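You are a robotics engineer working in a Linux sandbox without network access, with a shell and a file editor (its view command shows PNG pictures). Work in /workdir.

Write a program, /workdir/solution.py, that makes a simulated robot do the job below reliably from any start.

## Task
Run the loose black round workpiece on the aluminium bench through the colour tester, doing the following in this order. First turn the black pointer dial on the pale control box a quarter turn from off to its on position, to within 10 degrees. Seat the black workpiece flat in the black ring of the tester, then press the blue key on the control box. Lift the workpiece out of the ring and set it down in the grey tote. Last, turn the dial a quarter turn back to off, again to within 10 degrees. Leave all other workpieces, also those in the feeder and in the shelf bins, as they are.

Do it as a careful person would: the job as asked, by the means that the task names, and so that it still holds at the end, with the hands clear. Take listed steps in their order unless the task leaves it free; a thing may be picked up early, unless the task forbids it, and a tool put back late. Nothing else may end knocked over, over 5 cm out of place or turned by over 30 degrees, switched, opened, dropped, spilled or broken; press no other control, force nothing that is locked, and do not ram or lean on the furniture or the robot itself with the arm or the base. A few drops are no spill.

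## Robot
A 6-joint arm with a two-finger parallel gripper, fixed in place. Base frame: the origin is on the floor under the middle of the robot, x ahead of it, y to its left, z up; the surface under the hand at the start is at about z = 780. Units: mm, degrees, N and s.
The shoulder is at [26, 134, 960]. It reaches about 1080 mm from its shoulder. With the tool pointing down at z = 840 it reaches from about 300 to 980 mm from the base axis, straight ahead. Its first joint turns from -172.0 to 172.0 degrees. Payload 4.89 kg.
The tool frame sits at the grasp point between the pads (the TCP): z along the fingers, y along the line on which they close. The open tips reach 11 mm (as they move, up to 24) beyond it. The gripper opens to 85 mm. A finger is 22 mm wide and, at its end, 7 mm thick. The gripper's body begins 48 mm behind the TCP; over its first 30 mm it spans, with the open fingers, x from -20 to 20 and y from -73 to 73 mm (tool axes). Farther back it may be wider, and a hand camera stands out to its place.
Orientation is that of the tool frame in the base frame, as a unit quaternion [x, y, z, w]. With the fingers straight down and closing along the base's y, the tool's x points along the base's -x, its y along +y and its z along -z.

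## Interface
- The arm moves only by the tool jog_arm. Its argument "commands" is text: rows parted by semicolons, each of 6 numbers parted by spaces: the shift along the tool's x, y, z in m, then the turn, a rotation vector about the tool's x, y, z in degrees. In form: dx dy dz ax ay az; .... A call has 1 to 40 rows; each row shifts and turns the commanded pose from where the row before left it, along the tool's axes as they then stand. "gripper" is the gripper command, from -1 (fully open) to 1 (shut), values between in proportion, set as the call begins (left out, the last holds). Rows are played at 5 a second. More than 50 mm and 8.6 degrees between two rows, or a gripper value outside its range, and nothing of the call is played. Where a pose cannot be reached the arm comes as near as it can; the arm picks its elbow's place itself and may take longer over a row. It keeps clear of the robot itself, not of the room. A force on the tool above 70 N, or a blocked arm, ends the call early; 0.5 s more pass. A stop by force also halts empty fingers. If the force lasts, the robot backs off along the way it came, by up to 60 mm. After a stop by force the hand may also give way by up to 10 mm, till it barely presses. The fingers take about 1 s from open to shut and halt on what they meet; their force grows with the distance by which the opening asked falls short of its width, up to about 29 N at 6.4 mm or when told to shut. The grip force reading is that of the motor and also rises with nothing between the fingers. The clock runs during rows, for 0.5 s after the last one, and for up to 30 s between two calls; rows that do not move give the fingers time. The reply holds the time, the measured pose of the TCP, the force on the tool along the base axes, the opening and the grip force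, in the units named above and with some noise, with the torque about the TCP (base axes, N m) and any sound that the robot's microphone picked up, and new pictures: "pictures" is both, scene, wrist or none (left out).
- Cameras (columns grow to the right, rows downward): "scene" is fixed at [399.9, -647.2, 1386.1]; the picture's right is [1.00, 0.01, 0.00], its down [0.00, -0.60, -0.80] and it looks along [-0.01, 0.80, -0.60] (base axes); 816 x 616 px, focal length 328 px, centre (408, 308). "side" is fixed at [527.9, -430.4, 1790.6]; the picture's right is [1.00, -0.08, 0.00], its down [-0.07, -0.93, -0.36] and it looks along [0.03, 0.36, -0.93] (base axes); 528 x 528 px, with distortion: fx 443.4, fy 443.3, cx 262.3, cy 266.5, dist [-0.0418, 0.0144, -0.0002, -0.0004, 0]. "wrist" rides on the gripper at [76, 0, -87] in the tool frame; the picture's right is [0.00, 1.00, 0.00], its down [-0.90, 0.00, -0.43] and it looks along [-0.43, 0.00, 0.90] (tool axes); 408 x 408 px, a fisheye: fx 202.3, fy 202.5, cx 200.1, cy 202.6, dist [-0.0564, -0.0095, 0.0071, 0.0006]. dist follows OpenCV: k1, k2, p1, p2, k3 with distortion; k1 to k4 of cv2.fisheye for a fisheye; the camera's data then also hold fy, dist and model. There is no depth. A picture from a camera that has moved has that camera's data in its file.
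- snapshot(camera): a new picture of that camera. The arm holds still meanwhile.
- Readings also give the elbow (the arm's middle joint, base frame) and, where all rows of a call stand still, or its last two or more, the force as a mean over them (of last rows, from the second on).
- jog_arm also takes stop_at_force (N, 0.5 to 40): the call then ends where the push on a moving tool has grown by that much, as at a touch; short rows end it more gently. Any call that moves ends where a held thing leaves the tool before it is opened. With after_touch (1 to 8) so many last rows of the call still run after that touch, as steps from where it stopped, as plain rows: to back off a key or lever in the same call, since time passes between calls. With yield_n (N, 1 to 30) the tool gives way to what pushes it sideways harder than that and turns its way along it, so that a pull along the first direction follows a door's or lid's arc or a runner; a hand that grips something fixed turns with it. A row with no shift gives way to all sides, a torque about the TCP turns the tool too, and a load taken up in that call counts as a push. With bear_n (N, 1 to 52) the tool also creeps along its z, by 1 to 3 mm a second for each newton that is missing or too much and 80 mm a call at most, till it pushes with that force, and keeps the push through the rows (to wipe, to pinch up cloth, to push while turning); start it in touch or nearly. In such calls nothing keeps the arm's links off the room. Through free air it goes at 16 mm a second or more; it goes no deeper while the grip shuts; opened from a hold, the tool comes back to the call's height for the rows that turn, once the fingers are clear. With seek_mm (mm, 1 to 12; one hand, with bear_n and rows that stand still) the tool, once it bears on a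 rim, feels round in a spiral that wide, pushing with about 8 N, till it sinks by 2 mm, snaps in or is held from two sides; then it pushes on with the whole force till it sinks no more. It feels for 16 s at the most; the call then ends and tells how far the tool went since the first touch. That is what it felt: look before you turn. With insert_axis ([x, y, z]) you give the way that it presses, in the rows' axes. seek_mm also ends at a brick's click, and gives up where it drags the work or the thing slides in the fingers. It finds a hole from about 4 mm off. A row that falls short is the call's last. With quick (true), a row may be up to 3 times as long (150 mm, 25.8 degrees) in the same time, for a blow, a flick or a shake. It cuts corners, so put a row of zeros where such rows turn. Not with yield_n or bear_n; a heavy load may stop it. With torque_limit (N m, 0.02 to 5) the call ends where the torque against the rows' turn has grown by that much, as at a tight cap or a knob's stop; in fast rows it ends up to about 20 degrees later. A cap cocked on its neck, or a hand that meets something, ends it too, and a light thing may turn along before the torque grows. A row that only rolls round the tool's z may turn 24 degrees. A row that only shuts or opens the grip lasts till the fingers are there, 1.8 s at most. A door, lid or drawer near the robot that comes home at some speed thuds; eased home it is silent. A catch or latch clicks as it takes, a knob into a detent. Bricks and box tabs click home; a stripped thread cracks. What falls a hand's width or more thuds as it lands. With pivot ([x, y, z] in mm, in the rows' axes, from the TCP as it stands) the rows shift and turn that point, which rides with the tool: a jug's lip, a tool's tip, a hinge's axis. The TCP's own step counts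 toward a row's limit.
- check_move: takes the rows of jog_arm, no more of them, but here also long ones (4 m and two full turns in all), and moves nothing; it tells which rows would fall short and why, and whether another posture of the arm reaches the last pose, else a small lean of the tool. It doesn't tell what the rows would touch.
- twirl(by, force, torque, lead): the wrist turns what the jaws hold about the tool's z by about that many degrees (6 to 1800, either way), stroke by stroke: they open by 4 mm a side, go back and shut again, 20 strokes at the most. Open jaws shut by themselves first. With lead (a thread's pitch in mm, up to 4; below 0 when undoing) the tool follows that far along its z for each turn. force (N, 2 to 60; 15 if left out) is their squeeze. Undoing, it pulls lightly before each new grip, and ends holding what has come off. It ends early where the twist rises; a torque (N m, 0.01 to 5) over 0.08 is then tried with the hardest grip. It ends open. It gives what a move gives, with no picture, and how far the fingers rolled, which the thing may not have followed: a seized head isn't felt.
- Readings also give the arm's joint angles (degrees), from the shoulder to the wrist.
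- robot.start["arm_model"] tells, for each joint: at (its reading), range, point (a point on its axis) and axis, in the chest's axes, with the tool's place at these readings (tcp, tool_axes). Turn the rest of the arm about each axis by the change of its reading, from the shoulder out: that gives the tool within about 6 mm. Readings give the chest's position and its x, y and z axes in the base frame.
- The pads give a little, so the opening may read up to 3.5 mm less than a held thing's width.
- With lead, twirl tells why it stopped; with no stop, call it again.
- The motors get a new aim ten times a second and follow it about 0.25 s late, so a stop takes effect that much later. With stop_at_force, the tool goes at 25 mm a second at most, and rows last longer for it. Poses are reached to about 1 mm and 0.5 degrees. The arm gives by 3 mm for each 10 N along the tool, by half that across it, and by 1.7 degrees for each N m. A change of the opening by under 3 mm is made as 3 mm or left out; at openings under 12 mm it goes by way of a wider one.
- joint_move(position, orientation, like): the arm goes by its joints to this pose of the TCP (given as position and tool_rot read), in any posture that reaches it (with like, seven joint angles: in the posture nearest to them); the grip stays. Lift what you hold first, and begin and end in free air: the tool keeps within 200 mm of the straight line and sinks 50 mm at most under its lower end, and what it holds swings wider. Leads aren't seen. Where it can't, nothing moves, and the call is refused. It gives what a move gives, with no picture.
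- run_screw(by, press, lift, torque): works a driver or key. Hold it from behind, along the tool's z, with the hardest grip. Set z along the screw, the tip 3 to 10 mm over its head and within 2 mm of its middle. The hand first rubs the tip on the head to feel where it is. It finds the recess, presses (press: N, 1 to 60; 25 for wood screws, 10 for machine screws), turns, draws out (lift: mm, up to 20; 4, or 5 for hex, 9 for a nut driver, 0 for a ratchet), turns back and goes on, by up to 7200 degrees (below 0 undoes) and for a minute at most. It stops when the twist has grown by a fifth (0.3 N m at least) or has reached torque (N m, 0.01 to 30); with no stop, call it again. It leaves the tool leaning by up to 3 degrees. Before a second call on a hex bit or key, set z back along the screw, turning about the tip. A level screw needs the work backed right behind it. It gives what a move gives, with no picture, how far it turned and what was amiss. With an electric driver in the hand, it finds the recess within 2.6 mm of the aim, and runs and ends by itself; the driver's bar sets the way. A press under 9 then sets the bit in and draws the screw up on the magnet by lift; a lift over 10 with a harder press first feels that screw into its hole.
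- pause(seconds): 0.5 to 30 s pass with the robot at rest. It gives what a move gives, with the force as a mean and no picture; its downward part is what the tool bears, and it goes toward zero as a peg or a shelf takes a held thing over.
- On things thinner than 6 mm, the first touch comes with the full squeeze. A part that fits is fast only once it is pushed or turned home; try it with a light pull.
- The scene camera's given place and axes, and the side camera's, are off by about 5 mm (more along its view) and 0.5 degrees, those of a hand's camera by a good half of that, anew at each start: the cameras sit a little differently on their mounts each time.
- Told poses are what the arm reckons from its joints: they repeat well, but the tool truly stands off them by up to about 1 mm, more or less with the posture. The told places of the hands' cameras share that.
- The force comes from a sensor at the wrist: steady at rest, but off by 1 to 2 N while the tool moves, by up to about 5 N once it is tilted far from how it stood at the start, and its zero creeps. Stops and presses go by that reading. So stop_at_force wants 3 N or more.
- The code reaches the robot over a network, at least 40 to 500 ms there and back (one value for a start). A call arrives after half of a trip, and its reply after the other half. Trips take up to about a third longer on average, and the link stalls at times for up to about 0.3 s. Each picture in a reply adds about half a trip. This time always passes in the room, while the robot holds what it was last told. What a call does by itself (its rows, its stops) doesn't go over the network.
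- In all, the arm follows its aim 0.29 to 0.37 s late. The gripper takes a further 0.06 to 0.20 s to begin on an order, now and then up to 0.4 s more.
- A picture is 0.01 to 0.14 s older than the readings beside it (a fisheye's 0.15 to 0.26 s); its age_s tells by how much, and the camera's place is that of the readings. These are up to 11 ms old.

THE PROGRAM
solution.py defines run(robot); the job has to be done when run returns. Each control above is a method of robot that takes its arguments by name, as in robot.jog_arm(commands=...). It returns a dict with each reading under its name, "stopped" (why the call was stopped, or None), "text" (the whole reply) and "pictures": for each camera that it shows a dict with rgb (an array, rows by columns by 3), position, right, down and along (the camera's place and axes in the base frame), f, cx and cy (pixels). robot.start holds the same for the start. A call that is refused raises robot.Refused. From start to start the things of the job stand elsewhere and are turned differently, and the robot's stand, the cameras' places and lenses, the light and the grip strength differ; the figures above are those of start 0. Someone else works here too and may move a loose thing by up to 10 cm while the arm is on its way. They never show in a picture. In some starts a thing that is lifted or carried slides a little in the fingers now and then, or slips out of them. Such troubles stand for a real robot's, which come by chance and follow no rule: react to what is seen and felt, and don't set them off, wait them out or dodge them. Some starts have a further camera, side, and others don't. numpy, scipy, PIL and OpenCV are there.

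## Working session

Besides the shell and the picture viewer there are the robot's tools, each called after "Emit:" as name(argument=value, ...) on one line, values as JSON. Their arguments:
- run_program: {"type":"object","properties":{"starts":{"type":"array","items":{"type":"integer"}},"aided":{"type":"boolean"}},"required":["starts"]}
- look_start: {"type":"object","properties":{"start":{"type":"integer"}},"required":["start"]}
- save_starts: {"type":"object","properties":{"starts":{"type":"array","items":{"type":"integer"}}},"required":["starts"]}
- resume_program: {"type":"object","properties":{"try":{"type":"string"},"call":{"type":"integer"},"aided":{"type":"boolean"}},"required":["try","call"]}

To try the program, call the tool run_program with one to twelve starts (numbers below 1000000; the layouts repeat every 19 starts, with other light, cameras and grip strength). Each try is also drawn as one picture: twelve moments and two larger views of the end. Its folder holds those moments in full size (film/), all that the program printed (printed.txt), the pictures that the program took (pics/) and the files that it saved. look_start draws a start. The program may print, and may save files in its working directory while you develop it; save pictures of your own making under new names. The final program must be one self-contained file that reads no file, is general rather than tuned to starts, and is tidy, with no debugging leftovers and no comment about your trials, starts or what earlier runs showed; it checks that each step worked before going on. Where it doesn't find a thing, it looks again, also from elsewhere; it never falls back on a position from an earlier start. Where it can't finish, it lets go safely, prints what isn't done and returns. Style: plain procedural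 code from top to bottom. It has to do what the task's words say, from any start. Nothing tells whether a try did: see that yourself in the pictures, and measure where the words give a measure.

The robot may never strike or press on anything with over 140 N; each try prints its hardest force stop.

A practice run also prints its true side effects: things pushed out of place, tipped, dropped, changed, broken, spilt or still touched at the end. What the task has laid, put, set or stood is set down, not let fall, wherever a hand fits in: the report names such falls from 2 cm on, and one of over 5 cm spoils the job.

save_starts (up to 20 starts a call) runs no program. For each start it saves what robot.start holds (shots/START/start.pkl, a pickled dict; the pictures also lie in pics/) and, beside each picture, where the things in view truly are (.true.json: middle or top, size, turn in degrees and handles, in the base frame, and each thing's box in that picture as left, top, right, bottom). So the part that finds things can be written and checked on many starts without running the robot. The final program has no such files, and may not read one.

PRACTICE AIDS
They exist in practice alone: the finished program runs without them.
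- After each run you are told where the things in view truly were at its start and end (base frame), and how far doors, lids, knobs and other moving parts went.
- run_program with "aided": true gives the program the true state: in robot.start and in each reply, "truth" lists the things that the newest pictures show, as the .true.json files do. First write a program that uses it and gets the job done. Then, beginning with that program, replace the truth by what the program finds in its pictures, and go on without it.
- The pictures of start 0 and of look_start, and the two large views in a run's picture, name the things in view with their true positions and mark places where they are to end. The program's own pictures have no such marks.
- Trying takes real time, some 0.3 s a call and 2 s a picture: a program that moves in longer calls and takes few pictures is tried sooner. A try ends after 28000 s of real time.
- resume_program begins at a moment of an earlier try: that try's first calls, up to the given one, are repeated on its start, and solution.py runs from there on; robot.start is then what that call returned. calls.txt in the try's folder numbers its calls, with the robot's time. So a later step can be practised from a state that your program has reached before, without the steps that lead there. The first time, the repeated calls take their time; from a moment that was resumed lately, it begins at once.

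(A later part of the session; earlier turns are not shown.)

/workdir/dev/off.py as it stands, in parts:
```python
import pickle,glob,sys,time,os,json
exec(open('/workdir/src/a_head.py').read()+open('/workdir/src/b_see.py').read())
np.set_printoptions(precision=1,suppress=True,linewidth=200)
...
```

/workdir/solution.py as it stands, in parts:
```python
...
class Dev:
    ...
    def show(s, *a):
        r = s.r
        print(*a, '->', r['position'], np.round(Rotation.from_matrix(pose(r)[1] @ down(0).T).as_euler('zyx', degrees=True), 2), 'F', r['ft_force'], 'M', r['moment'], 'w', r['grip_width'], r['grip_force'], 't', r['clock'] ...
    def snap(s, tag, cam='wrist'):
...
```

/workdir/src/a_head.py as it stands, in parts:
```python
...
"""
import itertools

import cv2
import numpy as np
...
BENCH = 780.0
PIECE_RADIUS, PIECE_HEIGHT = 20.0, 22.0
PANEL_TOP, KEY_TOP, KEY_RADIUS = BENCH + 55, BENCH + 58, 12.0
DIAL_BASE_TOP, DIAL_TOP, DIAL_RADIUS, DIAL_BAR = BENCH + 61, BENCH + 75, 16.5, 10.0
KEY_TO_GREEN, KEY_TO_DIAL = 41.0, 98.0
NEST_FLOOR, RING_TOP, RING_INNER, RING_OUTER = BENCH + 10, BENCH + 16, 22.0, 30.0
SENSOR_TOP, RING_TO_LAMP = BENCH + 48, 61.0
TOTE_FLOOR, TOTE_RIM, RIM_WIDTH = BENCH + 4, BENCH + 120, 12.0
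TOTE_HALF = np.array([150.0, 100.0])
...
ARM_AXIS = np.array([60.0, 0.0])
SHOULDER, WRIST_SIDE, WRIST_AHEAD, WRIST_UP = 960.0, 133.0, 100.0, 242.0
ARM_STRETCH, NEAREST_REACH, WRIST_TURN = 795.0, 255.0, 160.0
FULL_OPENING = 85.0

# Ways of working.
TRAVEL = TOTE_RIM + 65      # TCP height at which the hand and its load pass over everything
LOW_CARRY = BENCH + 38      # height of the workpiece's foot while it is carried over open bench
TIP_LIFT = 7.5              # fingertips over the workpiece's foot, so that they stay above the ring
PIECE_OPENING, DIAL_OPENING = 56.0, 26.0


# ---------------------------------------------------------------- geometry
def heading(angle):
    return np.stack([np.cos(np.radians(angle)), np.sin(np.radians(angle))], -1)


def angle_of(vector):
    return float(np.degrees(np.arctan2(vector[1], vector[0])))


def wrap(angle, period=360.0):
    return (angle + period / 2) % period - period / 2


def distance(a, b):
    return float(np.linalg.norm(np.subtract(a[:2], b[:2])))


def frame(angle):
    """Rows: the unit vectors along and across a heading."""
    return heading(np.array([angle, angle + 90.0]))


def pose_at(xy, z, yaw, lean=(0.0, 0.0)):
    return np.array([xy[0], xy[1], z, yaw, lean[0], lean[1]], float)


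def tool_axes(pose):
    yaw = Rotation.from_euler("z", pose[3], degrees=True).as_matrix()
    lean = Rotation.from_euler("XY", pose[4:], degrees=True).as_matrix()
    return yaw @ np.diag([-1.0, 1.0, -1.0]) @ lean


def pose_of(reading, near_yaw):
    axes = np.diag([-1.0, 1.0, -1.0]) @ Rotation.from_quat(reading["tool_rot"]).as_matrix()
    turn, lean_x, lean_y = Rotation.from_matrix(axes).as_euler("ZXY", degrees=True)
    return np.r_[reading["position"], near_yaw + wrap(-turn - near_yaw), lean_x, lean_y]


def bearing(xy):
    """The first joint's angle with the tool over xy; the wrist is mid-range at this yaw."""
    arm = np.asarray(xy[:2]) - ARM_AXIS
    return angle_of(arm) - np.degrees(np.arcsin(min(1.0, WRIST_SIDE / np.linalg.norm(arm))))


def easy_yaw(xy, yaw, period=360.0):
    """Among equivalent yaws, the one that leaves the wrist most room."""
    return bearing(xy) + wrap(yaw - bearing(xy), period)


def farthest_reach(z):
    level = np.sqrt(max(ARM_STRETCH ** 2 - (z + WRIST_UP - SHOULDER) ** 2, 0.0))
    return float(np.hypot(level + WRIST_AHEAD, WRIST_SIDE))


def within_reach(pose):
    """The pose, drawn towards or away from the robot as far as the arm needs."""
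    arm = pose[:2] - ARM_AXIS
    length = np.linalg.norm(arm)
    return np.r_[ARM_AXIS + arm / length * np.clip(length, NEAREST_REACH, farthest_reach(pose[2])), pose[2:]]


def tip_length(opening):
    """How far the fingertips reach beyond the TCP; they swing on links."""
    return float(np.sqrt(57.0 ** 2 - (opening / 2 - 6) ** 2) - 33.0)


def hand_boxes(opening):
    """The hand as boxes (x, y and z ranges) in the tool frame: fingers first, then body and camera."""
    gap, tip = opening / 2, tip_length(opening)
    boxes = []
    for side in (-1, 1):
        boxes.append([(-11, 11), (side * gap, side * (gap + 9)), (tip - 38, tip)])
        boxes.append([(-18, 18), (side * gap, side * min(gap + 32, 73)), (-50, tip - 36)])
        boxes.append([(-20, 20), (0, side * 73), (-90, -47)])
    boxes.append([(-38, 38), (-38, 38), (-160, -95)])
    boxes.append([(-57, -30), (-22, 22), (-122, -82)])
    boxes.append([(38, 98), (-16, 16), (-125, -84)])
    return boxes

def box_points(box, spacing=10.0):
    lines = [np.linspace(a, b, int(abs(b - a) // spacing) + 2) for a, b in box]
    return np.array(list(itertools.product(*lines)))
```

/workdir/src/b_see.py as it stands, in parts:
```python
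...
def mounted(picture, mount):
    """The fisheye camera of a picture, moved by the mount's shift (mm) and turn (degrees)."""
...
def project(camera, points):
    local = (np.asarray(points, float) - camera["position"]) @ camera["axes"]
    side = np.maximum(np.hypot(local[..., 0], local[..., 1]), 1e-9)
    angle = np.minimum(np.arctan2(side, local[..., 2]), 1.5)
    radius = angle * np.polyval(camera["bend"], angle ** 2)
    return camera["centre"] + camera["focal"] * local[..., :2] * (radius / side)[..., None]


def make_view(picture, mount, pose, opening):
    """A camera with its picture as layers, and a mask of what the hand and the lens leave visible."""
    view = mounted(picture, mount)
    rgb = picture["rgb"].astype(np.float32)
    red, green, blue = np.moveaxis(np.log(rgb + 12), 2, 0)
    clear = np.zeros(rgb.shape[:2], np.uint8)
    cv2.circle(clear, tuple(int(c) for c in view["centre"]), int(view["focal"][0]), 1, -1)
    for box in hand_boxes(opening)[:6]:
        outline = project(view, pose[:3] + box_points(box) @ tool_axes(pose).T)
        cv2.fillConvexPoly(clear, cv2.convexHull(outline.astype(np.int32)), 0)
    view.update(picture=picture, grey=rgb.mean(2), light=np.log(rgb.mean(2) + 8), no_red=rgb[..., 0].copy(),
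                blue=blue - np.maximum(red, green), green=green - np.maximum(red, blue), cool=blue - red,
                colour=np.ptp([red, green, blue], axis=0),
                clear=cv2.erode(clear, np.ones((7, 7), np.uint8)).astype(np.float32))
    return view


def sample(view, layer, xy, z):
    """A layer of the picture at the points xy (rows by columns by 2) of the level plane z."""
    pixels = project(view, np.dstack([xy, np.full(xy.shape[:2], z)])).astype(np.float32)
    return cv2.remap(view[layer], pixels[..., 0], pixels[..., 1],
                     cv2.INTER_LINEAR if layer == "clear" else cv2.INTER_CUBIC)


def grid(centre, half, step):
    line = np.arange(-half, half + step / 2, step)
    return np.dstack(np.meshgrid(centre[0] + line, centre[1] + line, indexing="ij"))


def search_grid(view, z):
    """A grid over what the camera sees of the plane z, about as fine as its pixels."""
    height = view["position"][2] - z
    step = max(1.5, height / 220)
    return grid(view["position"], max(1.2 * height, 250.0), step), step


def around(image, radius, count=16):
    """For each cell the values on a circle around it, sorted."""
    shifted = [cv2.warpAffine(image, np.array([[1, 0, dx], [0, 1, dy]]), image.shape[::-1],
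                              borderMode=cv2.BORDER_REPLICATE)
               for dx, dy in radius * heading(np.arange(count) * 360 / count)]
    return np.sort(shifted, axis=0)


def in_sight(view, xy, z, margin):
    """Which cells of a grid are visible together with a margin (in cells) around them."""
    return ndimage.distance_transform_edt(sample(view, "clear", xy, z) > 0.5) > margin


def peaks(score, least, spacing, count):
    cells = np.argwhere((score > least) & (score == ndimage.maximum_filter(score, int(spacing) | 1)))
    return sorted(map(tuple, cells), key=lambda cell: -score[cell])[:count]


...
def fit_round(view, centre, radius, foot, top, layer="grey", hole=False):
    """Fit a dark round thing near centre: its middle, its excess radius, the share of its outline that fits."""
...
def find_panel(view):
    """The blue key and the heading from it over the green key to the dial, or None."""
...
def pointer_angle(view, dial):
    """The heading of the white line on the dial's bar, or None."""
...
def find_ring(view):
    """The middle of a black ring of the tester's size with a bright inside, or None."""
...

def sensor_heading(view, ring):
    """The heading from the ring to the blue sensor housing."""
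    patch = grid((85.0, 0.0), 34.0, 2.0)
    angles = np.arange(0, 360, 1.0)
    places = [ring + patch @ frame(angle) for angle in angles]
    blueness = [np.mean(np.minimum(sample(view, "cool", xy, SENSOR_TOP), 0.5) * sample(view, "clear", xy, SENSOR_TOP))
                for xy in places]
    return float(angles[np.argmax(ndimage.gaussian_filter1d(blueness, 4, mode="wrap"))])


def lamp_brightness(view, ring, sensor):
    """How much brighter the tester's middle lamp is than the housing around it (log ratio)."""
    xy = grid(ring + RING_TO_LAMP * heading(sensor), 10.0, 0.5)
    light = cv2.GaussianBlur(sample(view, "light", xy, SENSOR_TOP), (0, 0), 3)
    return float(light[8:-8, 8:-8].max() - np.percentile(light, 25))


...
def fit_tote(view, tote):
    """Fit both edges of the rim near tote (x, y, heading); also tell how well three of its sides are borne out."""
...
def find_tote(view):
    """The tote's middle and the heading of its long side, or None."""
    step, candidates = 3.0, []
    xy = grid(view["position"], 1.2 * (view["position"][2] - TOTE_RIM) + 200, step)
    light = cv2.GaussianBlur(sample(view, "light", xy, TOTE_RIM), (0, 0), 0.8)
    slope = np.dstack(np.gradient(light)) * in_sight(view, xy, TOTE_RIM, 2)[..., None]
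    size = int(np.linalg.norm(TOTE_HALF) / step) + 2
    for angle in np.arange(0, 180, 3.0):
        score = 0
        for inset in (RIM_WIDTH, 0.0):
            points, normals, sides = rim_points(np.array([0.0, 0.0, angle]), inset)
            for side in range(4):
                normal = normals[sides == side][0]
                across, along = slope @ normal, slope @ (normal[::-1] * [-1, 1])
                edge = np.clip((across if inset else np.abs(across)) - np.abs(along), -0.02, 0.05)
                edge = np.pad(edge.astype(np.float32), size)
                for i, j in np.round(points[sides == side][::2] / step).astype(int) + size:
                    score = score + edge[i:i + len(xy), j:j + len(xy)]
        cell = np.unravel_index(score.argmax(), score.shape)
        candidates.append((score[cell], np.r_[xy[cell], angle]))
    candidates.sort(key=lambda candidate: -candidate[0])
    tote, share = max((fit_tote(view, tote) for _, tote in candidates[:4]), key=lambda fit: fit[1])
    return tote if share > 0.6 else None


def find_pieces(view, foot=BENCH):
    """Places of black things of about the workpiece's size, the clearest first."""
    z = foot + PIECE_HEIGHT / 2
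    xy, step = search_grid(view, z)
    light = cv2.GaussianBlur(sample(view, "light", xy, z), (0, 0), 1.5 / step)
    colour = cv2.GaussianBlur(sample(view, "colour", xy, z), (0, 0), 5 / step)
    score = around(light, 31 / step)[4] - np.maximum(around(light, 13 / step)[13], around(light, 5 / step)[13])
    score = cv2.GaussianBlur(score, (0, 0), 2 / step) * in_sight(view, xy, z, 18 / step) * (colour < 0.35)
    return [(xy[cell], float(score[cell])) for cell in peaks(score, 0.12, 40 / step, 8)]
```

```bash
cd /workdir && python3 - <<'E'
p='src/a_head.py';s=open(p).read()
s=s.replace("import itertools\n","import itertools\nfrom types import SimpleNamespace\n")
s=s.replace("FULL_OPENING = 85.0\n","FULL_OPENING, FINGER_HALF_WIDTH, CAMERA_ASIDE = 85.0, 11.0, 76.0\n")
s=s.replace("PIECE_OPENING, DIAL_OPENING = 56.0, 26.0\n","PIECE_OPENING, DIAL_OPENING = 56.0, 26.0\nATTEMPTS = 6\n")
a=s.index("def within_reach");b=s.index("def tip_length")
s=s[:a]+'''def within_reach(pose):
    """The pose, drawn towards or away from the robot as far as the arm needs."""
    arm = pose[:2] - WRIST_UP * tool_axes(pose)[:2, 2] - ARM_AXIS
    length = np.linalg.norm(arm)
    shift = np.clip(length, NEAREST_REACH, farthest_reach(pose[2])) - length
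    return np.r_[pose[:2] + arm / length * shift, pose[2:]]


def drawn_back(pose, z):
    """The pose moved along the fingers to the height z."""
    along = tool_axes(pose)[:, 2]
    return np.r_[pose[:3] + along * (z - pose[2]) / along[2], pose[3:]]


def pose_with(point, place, angles):
    """The pose with these angles that brings a point of the tool frame to a place."""
    return np.r_[place - tool_axes(np.r_[place, angles]) @ point, angles]


def camera_over(xy, z, yaw):
    return pose_at(xy[:2] + CAMERA_ASIDE * heading(yaw), z, yaw)


'''+s[b:]
open(p,'w').write(s)

p='src/b_see.py';s=open(p).read()
s=s.replace('''    view.update(picture=picture, grey''','''    view.update(picture=picture, pose=pose, grey''')
s=s.replace('''    return grid(view["position"], max(1.2 * height, 250.0), step), step''','''    return grid(drawn_back(view["pose"], z) + view["position"][:2].tolist() + [0] * 4, 0, step), step''') if False else s
a=s.index("def search_grid");b=s.index("def around")
s=s[:a]+'''def search_grid(view, z):
    """A grid over what the camera sees of the plane z, about as fine as its pixels."""
    height = view["position"][2] - z
    step = max(1.5, height / 220)
    middle = drawn_back(np.r_[view["position"], view["pose"][3:]], z)
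    return grid(middle, max(1.2 * height, 250.0), step), step


'''+s[b:]
a=s.index("def sensor_heading");b=s.index("def lamp_brightness")
s=s[:a]+'''def sensor_heading(view, ring):
    """The heading from the ring to the blue sensor housing."""
    angles = np.arange(0, 360, 1.0)
    xy = ring + heading(angles)[:, None] * np.arange(55.0, 120.0, 2.0)[:, None]
    cool = sample(view, "cool", xy, SENSOR_TOP)
    blueness = np.clip(cool - np.median(cool), 0, 0.4) * sample(view, "clear", xy, SENSOR_TOP)
    return float(angles[ndimage.gaussian_filter1d(blueness.mean(1), 20, mode="wrap").argmax()])


'''+s[b:]
s=s.replace("return tote if share > 0.6 else None","return tote if share > 0.65 else None")
a=s.index("def find_pieces")
s=s[:a]+'''def find_pieces(view):
    """Places of round black things of about the workpiece's size, the clearest first."""
    z = BENCH + PIECE_HEIGHT / 2
    xy, step = search_grid(view, z)
    light = cv2.GaussianBlur(sample(view, "light", xy, z), (0, 0), 1.5 / step)
    colour = cv2.GaussianBlur(sample(view, "colour", xy, z), (0, 0), 5 / step)
    score = around(light, 31 / step)[4] - np.maximum(around(light, 13 / step)[13], around(light, 5 / step)[13])
    score = cv2.GaussianBlur(score, (0, 0), 2 / step) * in_sight(view, xy, z, 18 / step) * (colour < 0.35)
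    fits = [fit_round(view, xy[cell], PIECE_RADIUS, BENCH, BENCH + PIECE_HEIGHT)
            for cell in peaks(score, 0.12, 40 / step, 12)]
    return [centre for centre, excess, share in fits if share > 0.6 and abs(excess) < 3.5]


def measure_piece(view, guess):
    """The middle of the foot of an upright workpiece near guess, its range told by its size; or None."""
    eye, half = view["position"], np.array([0, 0, PIECE_HEIGHT / 2])
    for offset in ((0, 0, 0), (7, 0, 0), (-7, 0, 0), (0, 7, 0), (0, -7, 0), (0, 0, -8)):
        foot = guess + offset
        for _ in range(3):
            centre, excess, share = fit_round(view, foot, PIECE_RADIUS, foot[2], foot[2] + PIECE_HEIGHT)
            scale = PIECE_RADIUS / (PIECE_RADIUS + np.clip(excess + EDGE_BLUR, -3, 3))
            foot = eye + (np.r_[centre, foot[2]] + half - eye) * scale - half
        if share > 0.75 and abs(foot[2] - guess[2]) < 30:
            return foot
    return None


def piece_at_ring(view, ring, sensor):
    """The middle of a workpiece that lies in or on the ring, or None; the view is from straight above."""
    xy = grid(ring, 70.0, 1.0)
    light = sample(view, "light", xy, RING_TOP)
    on_ring = np.abs(np.linalg.norm(xy - ring, axis=2) - (RING_INNER + RING_OUTER) / 2) < 5.5
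    bright = ~on_ring & ((xy - ring) @ heading(sensor) < RING_OUTER)
    dark = light < 0.6 * np.median(light[on_ring]) + 0.4 * np.median(light[bright])
    disc = np.linalg.norm(grid((0, 0), RING_INNER, 1.0), axis=2) < RING_INNER
    score = cv2.filter2D(np.where(dark, 1.0, -1.0) * bright, -1, disc / disc.sum())
    return xy[np.unravel_index(score.argmax(), score.shape)] if score.max() > 0.3 else None


def clutter(view, foot, yaw):
    """The share of the ground under the open fingertips that does not look like its surroundings."""
    tip = grid((0.0, PIECE_OPENING / 2 + 6), 8.0, 1.0) * [1.8, 1]
    xy, z = foot[:2] + np.vstack([tip, -tip]) @ frame(yaw), foot[2] + TIP_LIFT
    usual = np.median(sample(view, "light", grid(foot, 60.0, 4.0), z))
    return float(np.mean((sample(view, "light", xy, z) < usual - 0.4) | (sample(view, "colour", xy, z) > 0.4)))


'''
open(p,'w').write(s)
p='src/a_head.py';s=open(p).read()
s=s.replace("ATTEMPTS = 6\n","EDGE_BLUR = 0.25            # how much smaller a dark thing looks than it is\nATTEMPTS = 6\n")
if not s.endswith("\n\n\n"): s=s.rstrip("\n")+"\n\n\n"
open(p,'w').write(s)
E
cat > src/c_move.py <<'E'
# ---------------------------------------------------------------- moving

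def take_reading(job, reading):
    joints = reading["joint angles"]
    job.reading, job.pose = reading, pose_of(reading, joints[0] - joints[-1])


def holding(job):
    return abs(job.reading["grip_width"] - 2 * PIECE_RADIUS) < 5 and job.shut and not dropped(job)


def dropped(job):
    return "left the tool" in (job.reading["stopped"] or "")


def rows_between(start, end, step, turn):
    """Rows of jog_arm from one pose to another, each of at most step mm and turn degrees."""
    count = max(np.linalg.norm(end[:3] - start[:3]) / step, np.abs(end[3:] - start[3:]).sum() / turn)
    poses, rows = np.linspace(start, end, 2 + int(count)), []
    for here, there in zip(poses, poses[1:]):
        into_tool = tool_axes(here).T
        rotation = Rotation.from_matrix(into_tool @ tool_axes(there)).as_rotvec(degrees=True)
        rows.append(np.r_[into_tool @ (there[:3] - here[:3]) / 1000, rotation])
    return rows


def play(job, rows, **options):
    """Play rows, and tell whether they ran to their end."""
    for first in range(0, len(rows), 40):
        commands = "; ".join(" ".join(f"{value:.6f}" for value in row) for row in rows[first:first + 40])
        take_reading(job, job.robot.jog_arm(commands=commands, **options))
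        if job.reading["stopped"]:
            return False
    return True


def move(job, *poses, step=45.0, turn=8.0, **limits):
    """Go straight from pose to pose; False if one of the limits or a dropped load ended the move."""
    way = [job.pose, *poses]
    rows = [row for start, end in zip(way, way[1:]) for row in rows_between(start, end, step, turn)]
    arrived = play(job, rows + [np.zeros(6)], **limits)
    if not (arrived or limits or dropped(job)):
        raise RuntimeError(f"the arm was held up ({job.reading['stopped']})")
    return arrived


def settle(job, pose):
    """Make a short move in free air and take out what error is left."""
    for _ in range(3):
        if np.abs(job.pose - pose).max() < 0.5 or not move(job, pose, step=20.0):
            return
    if np.abs(job.pose - pose).max() > 2:
        raise RuntimeError("a place is out of the arm's reach")


def travel(job, goal, step=45.0):
    """Go to a pose by way of a height that clears everything on the bench."""
    up, over = [drawn_back(pose, max(pose[2], TRAVEL)) for pose in (job.pose, goal)]
    way = np.linspace(up, over, 2 + int(distance(up, over) / (3 * step)))
    return move(job, *map(within_reach, way), goal, step=step)


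def set_opening(job, width):
    job.shut = width == 0
    play(job, [np.zeros(6)], gripper=1 - 2 * width / FULL_OPENING)


def look(job):
    picture = job.robot.snapshot(camera="wrist")["pictures"]["wrist"]
    return make_view(picture, job.mount, job.pose, job.reading["grip_width"])


def look_from(job, pose):
    travel(job, within_reach(pose))
    return look(job)


def solids(job):
    """The tall things on the bench as boxes: middle, heading, half sizes and top."""
    boxes = [(job.key + 25 * heading(job.axis), job.axis, (125, 60), PANEL_TOP + 38),
             (job.ring + 88 * heading(job.sensor), job.sensor, (40, 35), SENSOR_TOP)]
    for side in range(4):
        angle = job.tote[2] + 90 * side
        middle = job.tote[:2] + (TOTE_HALF[side % 2] - 8) * heading(angle)
        boxes.append((middle, angle, (8, TOTE_HALF[1 - side % 2]), TOTE_RIM))
    return boxes


def gap_to_solids(job, points):
    gaps = [np.c_[np.abs((points[:, :2] - middle) @ frame(angle).T) - half, points[:, 2] - top].max(1).min()
            for middle, angle, half, top in solids(job)]
    return float(min(gaps))


def clearance(job, poses):
    """The least gap between the tall things and the hand, with a workpiece, at any of these poses."""
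    load = [(-PIECE_RADIUS, PIECE_RADIUS)] * 2 + [(10, 30)]
    hand = np.vstack([box_points(box) for box in hand_boxes(PIECE_OPENING) + [load]])
    return min(gap_to_solids(job, pose[:3] + hand @ tool_axes(pose).T) for pose in poses)


def floor_at(job, xy):
    inside = np.abs(frame(job.tote[2]) @ (xy[:2] - job.tote[:2])) < TOTE_HALF - RIM_WIDTH
    return TOTE_FLOOR if inside.all() else BENCH


E
cat > src/d_find.py <<'E'
# ---------------------------------------------------------------- searching

def lookouts(job, near=None):
    """Views to search in: from over the likely place, if there is one, then from all along the bench."""
    if near is not None:
        for turn in (0, -90):
            yield look_from(job, camera_over(near, TRAVEL + 70, bearing(near) + turn))
    for height, angles in ((BENCH + 370, (-25, 15)), (BENCH + 320, (40, -5, -50))):
        for angle, lean in itertools.product(angles, (0, -25)):
            yield look_from(job, pose_at(ARM_AXIS + 450 * heading(angle), height, angle, (0, lean)))


def sight_keys(job, key, axis):
    """Pixels of the blue and the green key, as seen with the hand turned several ways."""
    sightings = []
    for along, z, turn in ((80, 105, 80), (50, 105, 0), (30, 105, -90), (KEY_TO_DIAL, 65, 0)):
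        xy = key + along * heading(axis)
        view = look_from(job, pose_at(xy, PANEL_TOP + z, easy_yaw(xy, axis + 90, 180) + turn))
        panel = find_panel(view)
        if panel is None:
            continue
        key, axis = panel
        for number in (0, 1):
            guess = key + number * KEY_TO_GREEN * heading(axis)
            centre, excess, share = fit_round(view, guess, KEY_RADIUS, PANEL_TOP, KEY_TOP, "no_red")
            if share > 0.7 and abs(excess) < 2.5:
                sightings.append((view["picture"], number, project(view, np.r_[centre, KEY_TOP])))
    return sightings


def keys_misfit(unknowns, sightings):
    mount, keys = unknowns[:6], unknowns[6:].reshape(2, 2)
    misses = [(project(mounted(picture, mount), np.r_[keys[number], KEY_TOP]) - pixel) / 0.3
              for picture, number, pixel in sightings]
    return np.r_[np.ravel(misses), mount[:3] / 2.5, mount[3:] / 0.3]


def locate_panel(job):
    """Find the control box; its keys also tell how the hand camera sits on its mount."""
    for view in lookouts(job):
        panel = find_panel(view)
        sightings = sight_keys(job, *panel) if panel else []
        if len(sightings) < 6:
            continue
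        fit = least_squares(keys_misfit, np.r_[job.mount, panel[0], panel[0]], args=(sightings,))
        if np.abs(fit.fun[:-6]).max() < 5:
            job.mount, job.key, job.axis = fit.x[:6], fit.x[6:8], angle_of(fit.x[8:] - fit.x[6:8])
            job.dial = job.key + KEY_TO_DIAL * heading(job.axis)
            return
    raise RuntimeError("the control box was not found")


def look_at_tester(job):
    return look_from(job, camera_over(job.ring, SENSOR_TOP + 52, easy_yaw(job.ring, job.sensor)))


def locate_tester(job):
    """Find the ring and the side of it on which the sensor housing stands."""
    for view in lookouts(job):
        ring = find_ring(view)
        if ring is None:
            continue
        view = look_from(job, camera_over(ring, TRAVEL, easy_yaw(ring, angle_of(job.dial - ring))))
        job.ring = find_ring(view)
        if job.ring is None:
            continue
        job.sensor = sensor_heading(view, job.ring)
        job.ring, excess, share = fit_round(look_at_tester(job), job.ring, RING_OUTER, NEST_FLOOR, RING_TOP)
        if share > 0.75 and abs(excess) < 1.5:
            return
    raise RuntimeError("the tester's ring was not found")


def locate_tote(job):
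    for view in lookouts(job):
        tote = find_tote(view)
        if tote is None:
            continue
        view = look_from(job, camera_over(tote, TOTE_RIM + 170, easy_yaw(tote, tote[2] + 90, 180)))
        job.tote, share = fit_tote(view, tote)
        if share > 0.7:
            return
    raise RuntimeError("the tote was not found")


def standing_piece(job, view, guess):
    """The foot of a workpiece near guess, put on the bench or the tote's floor if it is that low; or None."""
    foot = measure_piece(view, guess)
    if foot is None or abs(foot[2] - floor_at(job, foot)) > 6:
        return foot
    sight = foot + [0, 0, PIECE_HEIGHT / 2] - view["position"]
    return foot + sight * (floor_at(job, foot) - foot[2]) / sight[2]


def locate_piece(job):
    """Find the loose black workpiece: its foot, and a view of it from above."""
    if job.piece is not None and distance(job.piece, job.ring) < 150:
        view = look_at_tester(job)
        xy = piece_at_ring(view, job.ring, job.sensor)
        if xy is not None and distance(xy, job.ring) < RING_OUTER + PIECE_RADIUS + 5:
            return np.r_[xy, NEST_FLOOR], view
    for view in lookouts(job, job.piece):
        for xy in find_pieces(view):
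            hover = pose_at(xy, TRAVEL, easy_yaw(xy, job.sensor))
            if distance(within_reach(hover), hover) > 50 or gap_to_solids(job, np.c_[[xy], BENCH]) < 0:
                continue
            above = look_from(job, hover)
            foot = standing_piece(job, above, np.r_[xy, BENCH])
            if foot is not None and foot[2] > BENCH - 12:
                return foot, above
    raise RuntimeError("the black workpiece was not found")


E
cat > src/e_job.py <<'E'
# ---------------------------------------------------------------- handling the workpiece

def grasp_pose(foot, yaw, lean):
    """The pose in which the fingers close on a workpiece; they may lean in the plane of their pads."""
    lift = TIP_LIFT + FINGER_HALF_WIDTH * abs(np.sin(np.radians(lean)))
    return pose_with([0, 0, tip_length(2 * PIECE_RADIUS)], foot + [0, 0, lift], [yaw, 0, lean])


def plan_grasp(job, view, foot):
    """The yaw and lean that keep the hand off the tall things and the fingertips off the small ones."""
    usual = easy_yaw(foot, job.sensor)
    if distance(foot, job.ring) < 10:
        return usual, 0.0
    options = []
    for yaw in usual + np.arange(-270, 271, 15):
        if abs(yaw - bearing(foot)) > WRIST_TURN:
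            continue
        for lean in (0.0, -10.0, 10.0, -20.0, 20.0):
            pose = grasp_pose(foot, yaw, lean)
            cost = (distance(within_reach(pose), pose) - min(clearance(job, [pose]), 20)
                    + 30 * clutter(view, foot, yaw) + 0.3 * abs(lean) + 0.02 * abs(yaw - usual))
            options.append((cost, yaw, lean))
    return min(options)[1:]


def reach_for_piece(job):
    """Bring the open fingers round the workpiece. Its foot if it is still there, else None."""
    foot, view = locate_piece(job)
    job.piece, on_tester = foot, foot[2] == NEST_FLOOR
    yaw, lean = plan_grasp(job, view, foot)
    near = drawn_back(grasp_pose(foot, yaw, lean), foot[2] + 75)
    travel(job, within_reach(drawn_back(near, TRAVEL)))
    settle(job, within_reach(drawn_back(near, TRAVEL)))
    if not move(job, near, step=10.0, stop_at_force=8):
        return None
    if not on_tester:
        foot = standing_piece(job, look(job), foot)
        if foot is None:
            return None
    grasp = grasp_pose(foot, yaw, lean)
    settle(job, drawn_back(grasp, near[2]))
    if not move(job, grasp, step=4.0, stop_at_force=6):
        return None
    if on_tester:
        return foot
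    seen = standing_piece(job, look(job), foot)
    return seen if seen is not None and distance(seen, foot) < 4 else None


def pick_up(job):
    """Grip the workpiece, unless it is in the hand already."""
    if holding(job):
        return
    for _ in range(ATTEMPTS):
        move(job, within_reach(drawn_back(job.pose, max(job.pose[2], BENCH + 90))))
        set_opening(job, PIECE_OPENING)
        foot = reach_for_piece(job)
        if foot is None:
            continue
        set_opening(job, 0)
        if holding(job):
            job.hold = tool_axes(job.pose).T @ (foot - job.pose[:3]) * [1, 0, 1]
            return
        set_opening(job, PIECE_OPENING)
    raise RuntimeError("the workpiece could not be gripped")


def held_foot(job):
    return job.pose[:3] + tool_axes(job.pose) @ job.hold


def still_held(job):
    """Whether the workpiece is in the hand; it is last known to be under the hand either way."""
    job.piece = held_foot(job)
    return holding(job)


def load_pose(job, xy, z, yaw):
    """The pose that brings the foot of the held workpiece to xy and z, upright."""
    return pose_with(job.hold, np.r_[xy[:2], z], [yaw, *job.lean])


def carry(job, xy, yaw):
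    """Carry the workpiece to xy: low over the bench where a way is free, else over everything."""
    goal = load_pose(job, xy, LOW_CARRY, yaw)
    start = drawn_back(job.pose, goal[2])
    margin = min(15.0, clearance(job, [start]) - 3, clearance(job, [goal]) - 3)
    for aside in (0, 60, -60, 120, -120, 180, -180):
        via = np.r_[(start[:2] + goal[:2]) / 2 + aside * heading(angle_of(goal - start) + 90), start[2:]]
        way = np.vstack([np.linspace(start, via, 15), np.linspace(via, goal, 15)])
        if clearance(job, way) > max(margin, 3) and distance(within_reach(via), via) < 1:
            if move(job, start, step=10.0):
                move(job, via, goal, step=25.0)
            break
    else:
        travel(job, goal, step=25.0)
    return still_held(job)


def check_hold(job):
    """See where the workpiece sits in the fingers now."""
    foot = measure_piece(look(job), held_foot(job))
    if foot is not None:
        job.hold = tool_axes(job.pose).T @ (foot - job.pose[:3])


def set_down(job, xy, floor, yaw, tolerance):
    """Lower the workpiece until it touches, and let go if that is at the floor's height."""
    near = load_pose(job, xy, floor + 22, yaw)
    settle(job, np.r_[near[:2], job.pose[2], near[3:]])
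    if still_held(job) and move(job, near, step=10.0, stop_at_force=8):
        settle(job, near)
        if still_held(job):
            move(job, load_pose(job, xy, floor - 10, yaw), step=2.0, stop_at_force=6)
    if not (still_held(job) and job.reading["stopped"] and job.piece[2] - floor < tolerance):
        return False
    set_opening(job, PIECE_OPENING)
    return True


def rise(job, height):
    move(job, job.pose + [0, 0, height, 0, 0, 0], step=20.0)


def beside_ring(job):
    """A place on the robot's side of the tester."""
    sides = [job.ring + 90 * heading(job.sensor + turn) for turn in (90, -90)]
    return min(sides, key=lambda xy: distance(xy, ARM_AXIS))


def is_seated(job, view):
    xy = piece_at_ring(view, job.ring, job.sensor)
    return xy is not None and distance(xy, job.ring) < 4


# ---------------------------------------------------------------- the steps

def turn_dial(job, goal):
    """Turn the dial until its pointer is seen to head that way."""
    yaw = easy_yaw(job.dial, job.axis - 135, 180) + wrap(135 - job.axis + job.pointer)
    for _ in range(ATTEMPTS):
        set_opening(job, FULL_OPENING)
        view = look_from(job, pose_at(job.dial, DIAL_TOP + 45, yaw))
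        dial, _, share = fit_round(view, job.dial, DIAL_RADIUS, PANEL_TOP, DIAL_BASE_TOP)
        pointer = pointer_angle(view, dial)
        if share < 0.6 or pointer is None:
            yaw = bearing(job.dial) + wrap(yaw + 45 - bearing(job.dial), 180)
            continue
        job.dial, job.pointer, turn = dial, pointer, wrap(goal - pointer)
        if abs(turn) < 5:
            return
        yaw = easy_yaw(dial, pointer + turn / 2, 180) - turn / 2
        grip = pose_at(dial, DIAL_BASE_TOP + 3.5 + tip_length(DIAL_BAR), yaw)
        set_opening(job, DIAL_OPENING)
        settle(job, drawn_back(grip, DIAL_TOP + 32))
        if move(job, grip, step=4.0, stop_at_force=6):
            set_opening(job, 0)
            if abs(job.reading["grip_width"] - DIAL_BAR) < 5:
                yaw += turn
                move(job, job.pose + [0, 0, 0, turn, 0, 0], turn=5.0, torque_limit=0.6)
            set_opening(job, DIAL_OPENING)
        rise(job, 32)
    raise RuntimeError("the dial was not seen to reach its position")


def seat_piece(job):
    """Seat the workpiece in the ring; return the view that shows it there."""
    spot, yaw = beside_ring(job), easy_yaw(job.ring, job.sensor)
    for _ in range(ATTEMPTS):
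        pick_up(job)
        if not carry(job, spot, yaw):
            continue
        check_hold(job)
        if set_down(job, job.ring, NEST_FLOOR, yaw, 3.0):
            view = look_at_tester(job)
            if is_seated(job, view):
                return view
        elif holding(job) and carry(job, spot, yaw):
            set_down(job, spot, BENCH, yaw, 15.0)
    raise RuntimeError("the workpiece would not seat in the ring")


def press_key(job, force):
    """Press the blue key with the shut fingertips, leaning outward as far as the reach asks."""
    yaw = easy_yaw(job.key, job.axis, 180)
    outward = frame(yaw) @ heading(angle_of(job.key - ARM_AXIS))
    for lean in (0, 4, 8, 12):
        touch = pose_with([0, 0, tip_length(0)], np.r_[job.key, KEY_TOP], [yaw, *(-lean * outward[::-1])])
        above = drawn_back(touch, touch[2] + 45)
        if distance(within_reach(above), above) < 0.5:
            break
    set_opening(job, 0)
    travel(job, above)
    settle(job, drawn_back(touch, touch[2] + 12))
    move(job, drawn_back(touch, touch[2] - 8), step=2.0, stop_at_force=force)
    move(job, above)
    set_opening(job, PIECE_OPENING)


def test_piece(job, before):
    """Press the key until the tester's lamp shows that it has read the workpiece."""
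    unlit = lamp_brightness(before, job.ring, job.sensor)
    for attempt in range(3):
        press_key(job, 7 + 2 * attempt)
        view = look_at_tester(job)
        if lamp_brightness(view, job.ring, job.sensor) > unlit + 0.2:
            return
        if attempt > 0 or not is_seated(job, view):
            seat_piece(job)
    raise RuntimeError("the tester's lamp did not light")


def put_in_tote(job):
    for _ in range(ATTEMPTS):
        pick_up(job)
        if distance(job.piece, job.ring) < 60 and not carry(job, beside_ring(job), job.pose[3]):
            continue
        yaw = easy_yaw(job.tote, job.tote[2], 180)
        travel(job, camera_over(job.tote[:2] - 40 * heading(yaw), TRAVEL, yaw) + [0, 0, 0, 0, *job.lean], step=25.0)
        if not still_held(job):
            continue
        tote, share = fit_tote(look(job), job.tote)
        if share < 0.5:
            locate_tote(job)
            continue
        job.tote, yaw = tote, yaw + wrap(tote[2] - yaw, 180)
        spots = [tote[:2] + shift * heading(yaw) for shift in (20, 0, 40, -20, -40)]
        spot = max(spots, key=lambda xy: min(10, clearance(job, [load_pose(job, xy, TOTE_FLOOR, yaw)])))
        if set_down(job, spot, TOTE_FLOOR, yaw, 15.0):
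            foot = standing_piece(job, look_from(job, pose_at(spot, TRAVEL, yaw)), np.r_[spot, TOTE_FLOOR])
            if foot is not None and floor_at(job, foot) == TOTE_FLOOR:
                return
    raise RuntimeError("the workpiece was not seen to stand in the tote")


def withdraw(job):
    """Set down whatever is still held, then take the open hand up and clear."""
    if holding(job):
        move(job, np.r_[job.pose[:2], BENCH + 15, job.pose[3:]], step=4.0, stop_at_force=6)
    if job.shut:
        set_opening(job, min(job.reading["grip_width"] + 16, FULL_OPENING))
    travel(job, within_reach(pose_at(job.pose, max(job.pose[2], TRAVEL + 80), job.pose[3])))


def run(robot):
    job = SimpleNamespace(robot=robot, mount=np.zeros(6), piece=None, shut=False)
    take_reading(job, robot.start)
    to_do = ["turn the dial on", "seat the workpiece", "press the blue key",
             "set the workpiece in the tote", "turn the dial off"]
    try:
        locate_tote(job)
        locate_panel(job)
        locate_tester(job)
        job.pointer = job.axis - 90
        turn_dial(job, job.axis - 180)
        to_do.pop(0)
        seated = seat_piece(job)
        to_do.pop(0)
        test_piece(job, seated)
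        to_do.pop(0)
        put_in_tote(job)
        to_do.pop(0)
        turn_dial(job, job.axis - 90)
        to_do.pop(0)
    except (RuntimeError, robot.Refused) as trouble:
        print(f"Stopped: {trouble}. Not done: {', '.join(to_do)}.")
    try:
        withdraw(job)
    except (RuntimeError, robot.Refused) as trouble:
        print(f"The hand could not be taken clear: {trouble}.")
E
python3 - <<'E'
p='/workdir/src/e_job.py';s=open(p).read()
s=s.replace("            job.hold = tool_axes(job.pose).T @ (foot - job.pose[:3]) * [1, 0, 1]\n","            job.hold, job.lean = tool_axes(job.pose).T @ (foot - job.pose[:3]) * [1, 0, 1], job.pose[4:]\n")
open(p,'w').write(s)
E
cat > dev/harness.py <<'E'


# ======== development harness (never part of the final program)
import pickle as _pk, time as _tm, functools as _ft
_LOG = open('trace.txt', 'w'); _PICS = []; _DEPTH = [0]; _TRUTH = {}; _STACK = []
np.set_printoptions(precision=1, suppress=True, linewidth=200)
def _s(x):
    if isinstance(x, SimpleNamespace): return ''
    if isinstance(x, dict): return 'view#%s' % x.get('n')
    if isinstance(x, (float, np.floating)): return '%.2f' % x
    if isinstance(x, (tuple, list)): return '(' + ','.join(_s(v) for v in x[:8]) + ')'
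    return str(x)
def _w(*a): print('  ' * _DEPTH[0] + ' '.join(map(str, a)), file=_LOG, flush=True)
def _wrap(name, leaf):
    f = globals()[name]
    def g(*a, **k):
        if not leaf: _w('>', name, *map(_s, a)); _DEPTH[0] += 1; _STACK.append(name)
        t = _tm.process_time()
        try: r = f(*a, **k)
        finally:
            if not leaf: _DEPTH[0] -= 1; _STACK.pop()
        if leaf: _w(name, *[_s(v) for v in a[:4] if not isinstance(v, SimpleNamespace)], '=', _s(r), '[%.1fs]' % (_tm.process_time() - t))
        elif r is not None: _w('<', name, _s(r))
        return r
    globals()[name] = g
for _n in 'find_panel find_ring find_tote find_pieces measure_piece piece_at_ring lamp_brightness pointer_angle sensor_heading plan_grasp'.split(): _wrap(_n, True)
for _n in 'locate_tote locate_panel locate_tester locate_piece reach_for_piece pick_up carry check_hold set_down turn_dial seat_piece press_key test_piece put_in_tote withdraw'.split(): _wrap(_n, False)
_look0, _take0, _run0 = look, take_reading, run
_JOB = []; _CALLS = [0]
def _truth(r):
    seen = set()
    for t in r.get('truth') or []:
        if t['name'] not in seen: _TRUTH[t['name']] = t
        seen.add(t['name'])
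def look(job):
    r = job.robot.snapshot(camera='wrist'); _CALLS[0] += 1; _truth(r)
    v = make_view(r['pictures']['wrist'], job.mount, job.pose, job.reading['grip_width']); v['n'] = len(_PICS)
    _PICS.append(dict(picture=r['pictures']['wrist'], mount=job.mount, pose=job.pose, opening=job.reading['grip_width'], truth=r.get('truth'), where=_STACK[-1] if _STACK else ''))
    b = [t for t in r.get('truth') or [] if t['name'] == 'round workpiece']
    _w('look #%d' % v['n'], *(['true piece', b[0]['centre'], b[0].get('tilt')] if b else []))
    return v
def take_reading(job, r):
    _take0(job, r)
    if not _JOB: _JOB.append(job)
    else: _CALLS[0] += 1
    _w('c%d t%.0f' % (_CALLS[0], r['clock']), job.pose, 'w', r['grip_width'], 'F', r['ft_force'], r.get('heard') or '', (r['stopped'] or '')[:90])
def run(robot):
    try: _run0(robot)
    finally:
        _pk.dump(_PICS, open('pics.pkl', 'wb'))
        _w('JOB', {k: v for k, v in vars(_JOB[0]).items() if k not in ('robot', 'reading')})
E
cat > mk.sh <<'E'
#!/bin/sh
cd /workdir
cat src/*.py | python3 -c "import sys;sys.stdout.write(sys.stdin.read().rstrip('\n')+'\n')" > solution.py
for f in "$@"; do cat dev/$f.py >> solution.py; done
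python3 -m py_compile solution.py && wc -l solution.py
E
chmod +x mk.sh; ./mk.sh harness; grep -B1 -A1 "left the" runs/004_start5/printed.txt | cut -c1-330
```

```text
967 solution.py
INHAND lift [-1.  -0.5 18.6] 0 [618.0, 36.0, 842.0] 39.6 None
[875. -40. 860.] -90 -> [873.9, -38.4, 860.5] [-9.e+01  8.e-02 -8.e-02] F [-0.8, 0.4, 0.2] M [-0.06, -0.13, 0.01] w 8.5 1.0 t 63.5 stopped in row 10: the held thing left the tool; the commanded pose is now the measured one 
INHAND carried [-1.5 45.2 69.4] 0 [919.0, -40.0, 791.0] 8.5 stopped in row 10: the held thing left the tool; the commanded pose is now the measured one
still {} -> [874.1, -38.4, 860.6] [-9.e+01  8.e-02 -8.e-02] F [-0.5, 0.4, 0.4] M [-0.06, -0.07, 0.01] w 0.0 14.3 t 65.6 None 
```

Emit:
run_program(starts=[4], aided=true)

```text
start 4: the program ran to its end; ended at 253 s after 136 calls; force stops 0; side effects: none; picture: runs/005_start4/film.png
truly, at the start (base frame, mm): main switch middle [872.0, -268.0, 845.0], turned to 0.0 degrees (shut 0.0, open 90.0); round workpiece middle [438.0, 40.0, 791.0], turned -173.0 degrees; tester nest top [875.0, -60.0, 790.0], turned -90.0 degrees; TEST key middle [870.0, -366.0, 837.0], slid to -0.0 (shut 0.0, open 2.0); crate top [490.0, -353.0, 784.0], turned -90.0 degrees
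truly, at the end (base frame, mm): main switch middle [872.0, -268.0, 845.0], turned to -0.0 degrees (shut 0.0, open 90.0); round workpiece middle [490.0, -372.0, 795.0], turned -171.0 degrees; tester nest top [875.0, -60.0, 790.0], turned -90.0 degrees; TEST key middle [870.0, -366.0, 837.0], slid to -0.0 (shut 0.0, open 2.0); crate top [490.0, -353.0, 784.0], turned -90.0 degrees; FEED key middle [870.0, -325.0, 837.0], slid to -0.0 (shut 0.0, open 2.0); emergency stop button middle [875.0, -418.0, 859.0], slid to 0.0 (shut 0.0, open 6.0); round workpiece middle [1030.0, -160.0, 856.0], turned -10.0 degrees; red ink marker middle [728.0, -278.0, 787.0], turned -87.0 degrees; blue ink marker middle [728.0, -322.0, 787.0], turned -93.0 degrees; round workpiece middle [1030.0, -160.0, 834.0], turned -50.0 degrees; feeder pusher middle [1030.0, -237.0, 812.0], slid to 0.0 (shut 0.0, open 75.0); marker cap middle [675.0, -281.0, 789.0], turned -87.0 degrees; sponge middle [720.0, -410.0, 796.0]; marker cap middle [675.0, -319.0, 789.0], turned -93.0 degrees; pen test card middle [728.0, -120.0, 780.0], turned -88.0 degrees
truly, parts that move: main switch turns from 0 (shut) to 90 (open) degrees: 0 at the start, 0 to 90 on the way, -0 at the end; TEST key slides from 0 (shut) to 2 (open) mm: -0 at the start, -0 to 1.4 on the way, -0 at the end; emergency stop button slides from 0 (shut) to 6 (open) mm: 0 at the start, 0 to 0 on the way, 0 at the end; FEED key slides from 0 (shut) to 2 (open) mm: -0 at the start, -0 to -0 on the way, -0 at the end; clip handle turns from -1 (shut) to 23 (open) degrees: -1.1 at the start, -1.1 to -1.1 on the way, -1.1 at the end; feeder pusher slides from 0 (shut) to 75 (open) mm: 0 at the start, 0 to 0 on the way, 0 at the end; top bench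 drawer unit drawer slides from 0 (shut) to 455 (open) mm: 0 at the start, 0 to 0 on the way, 0 at the end
```

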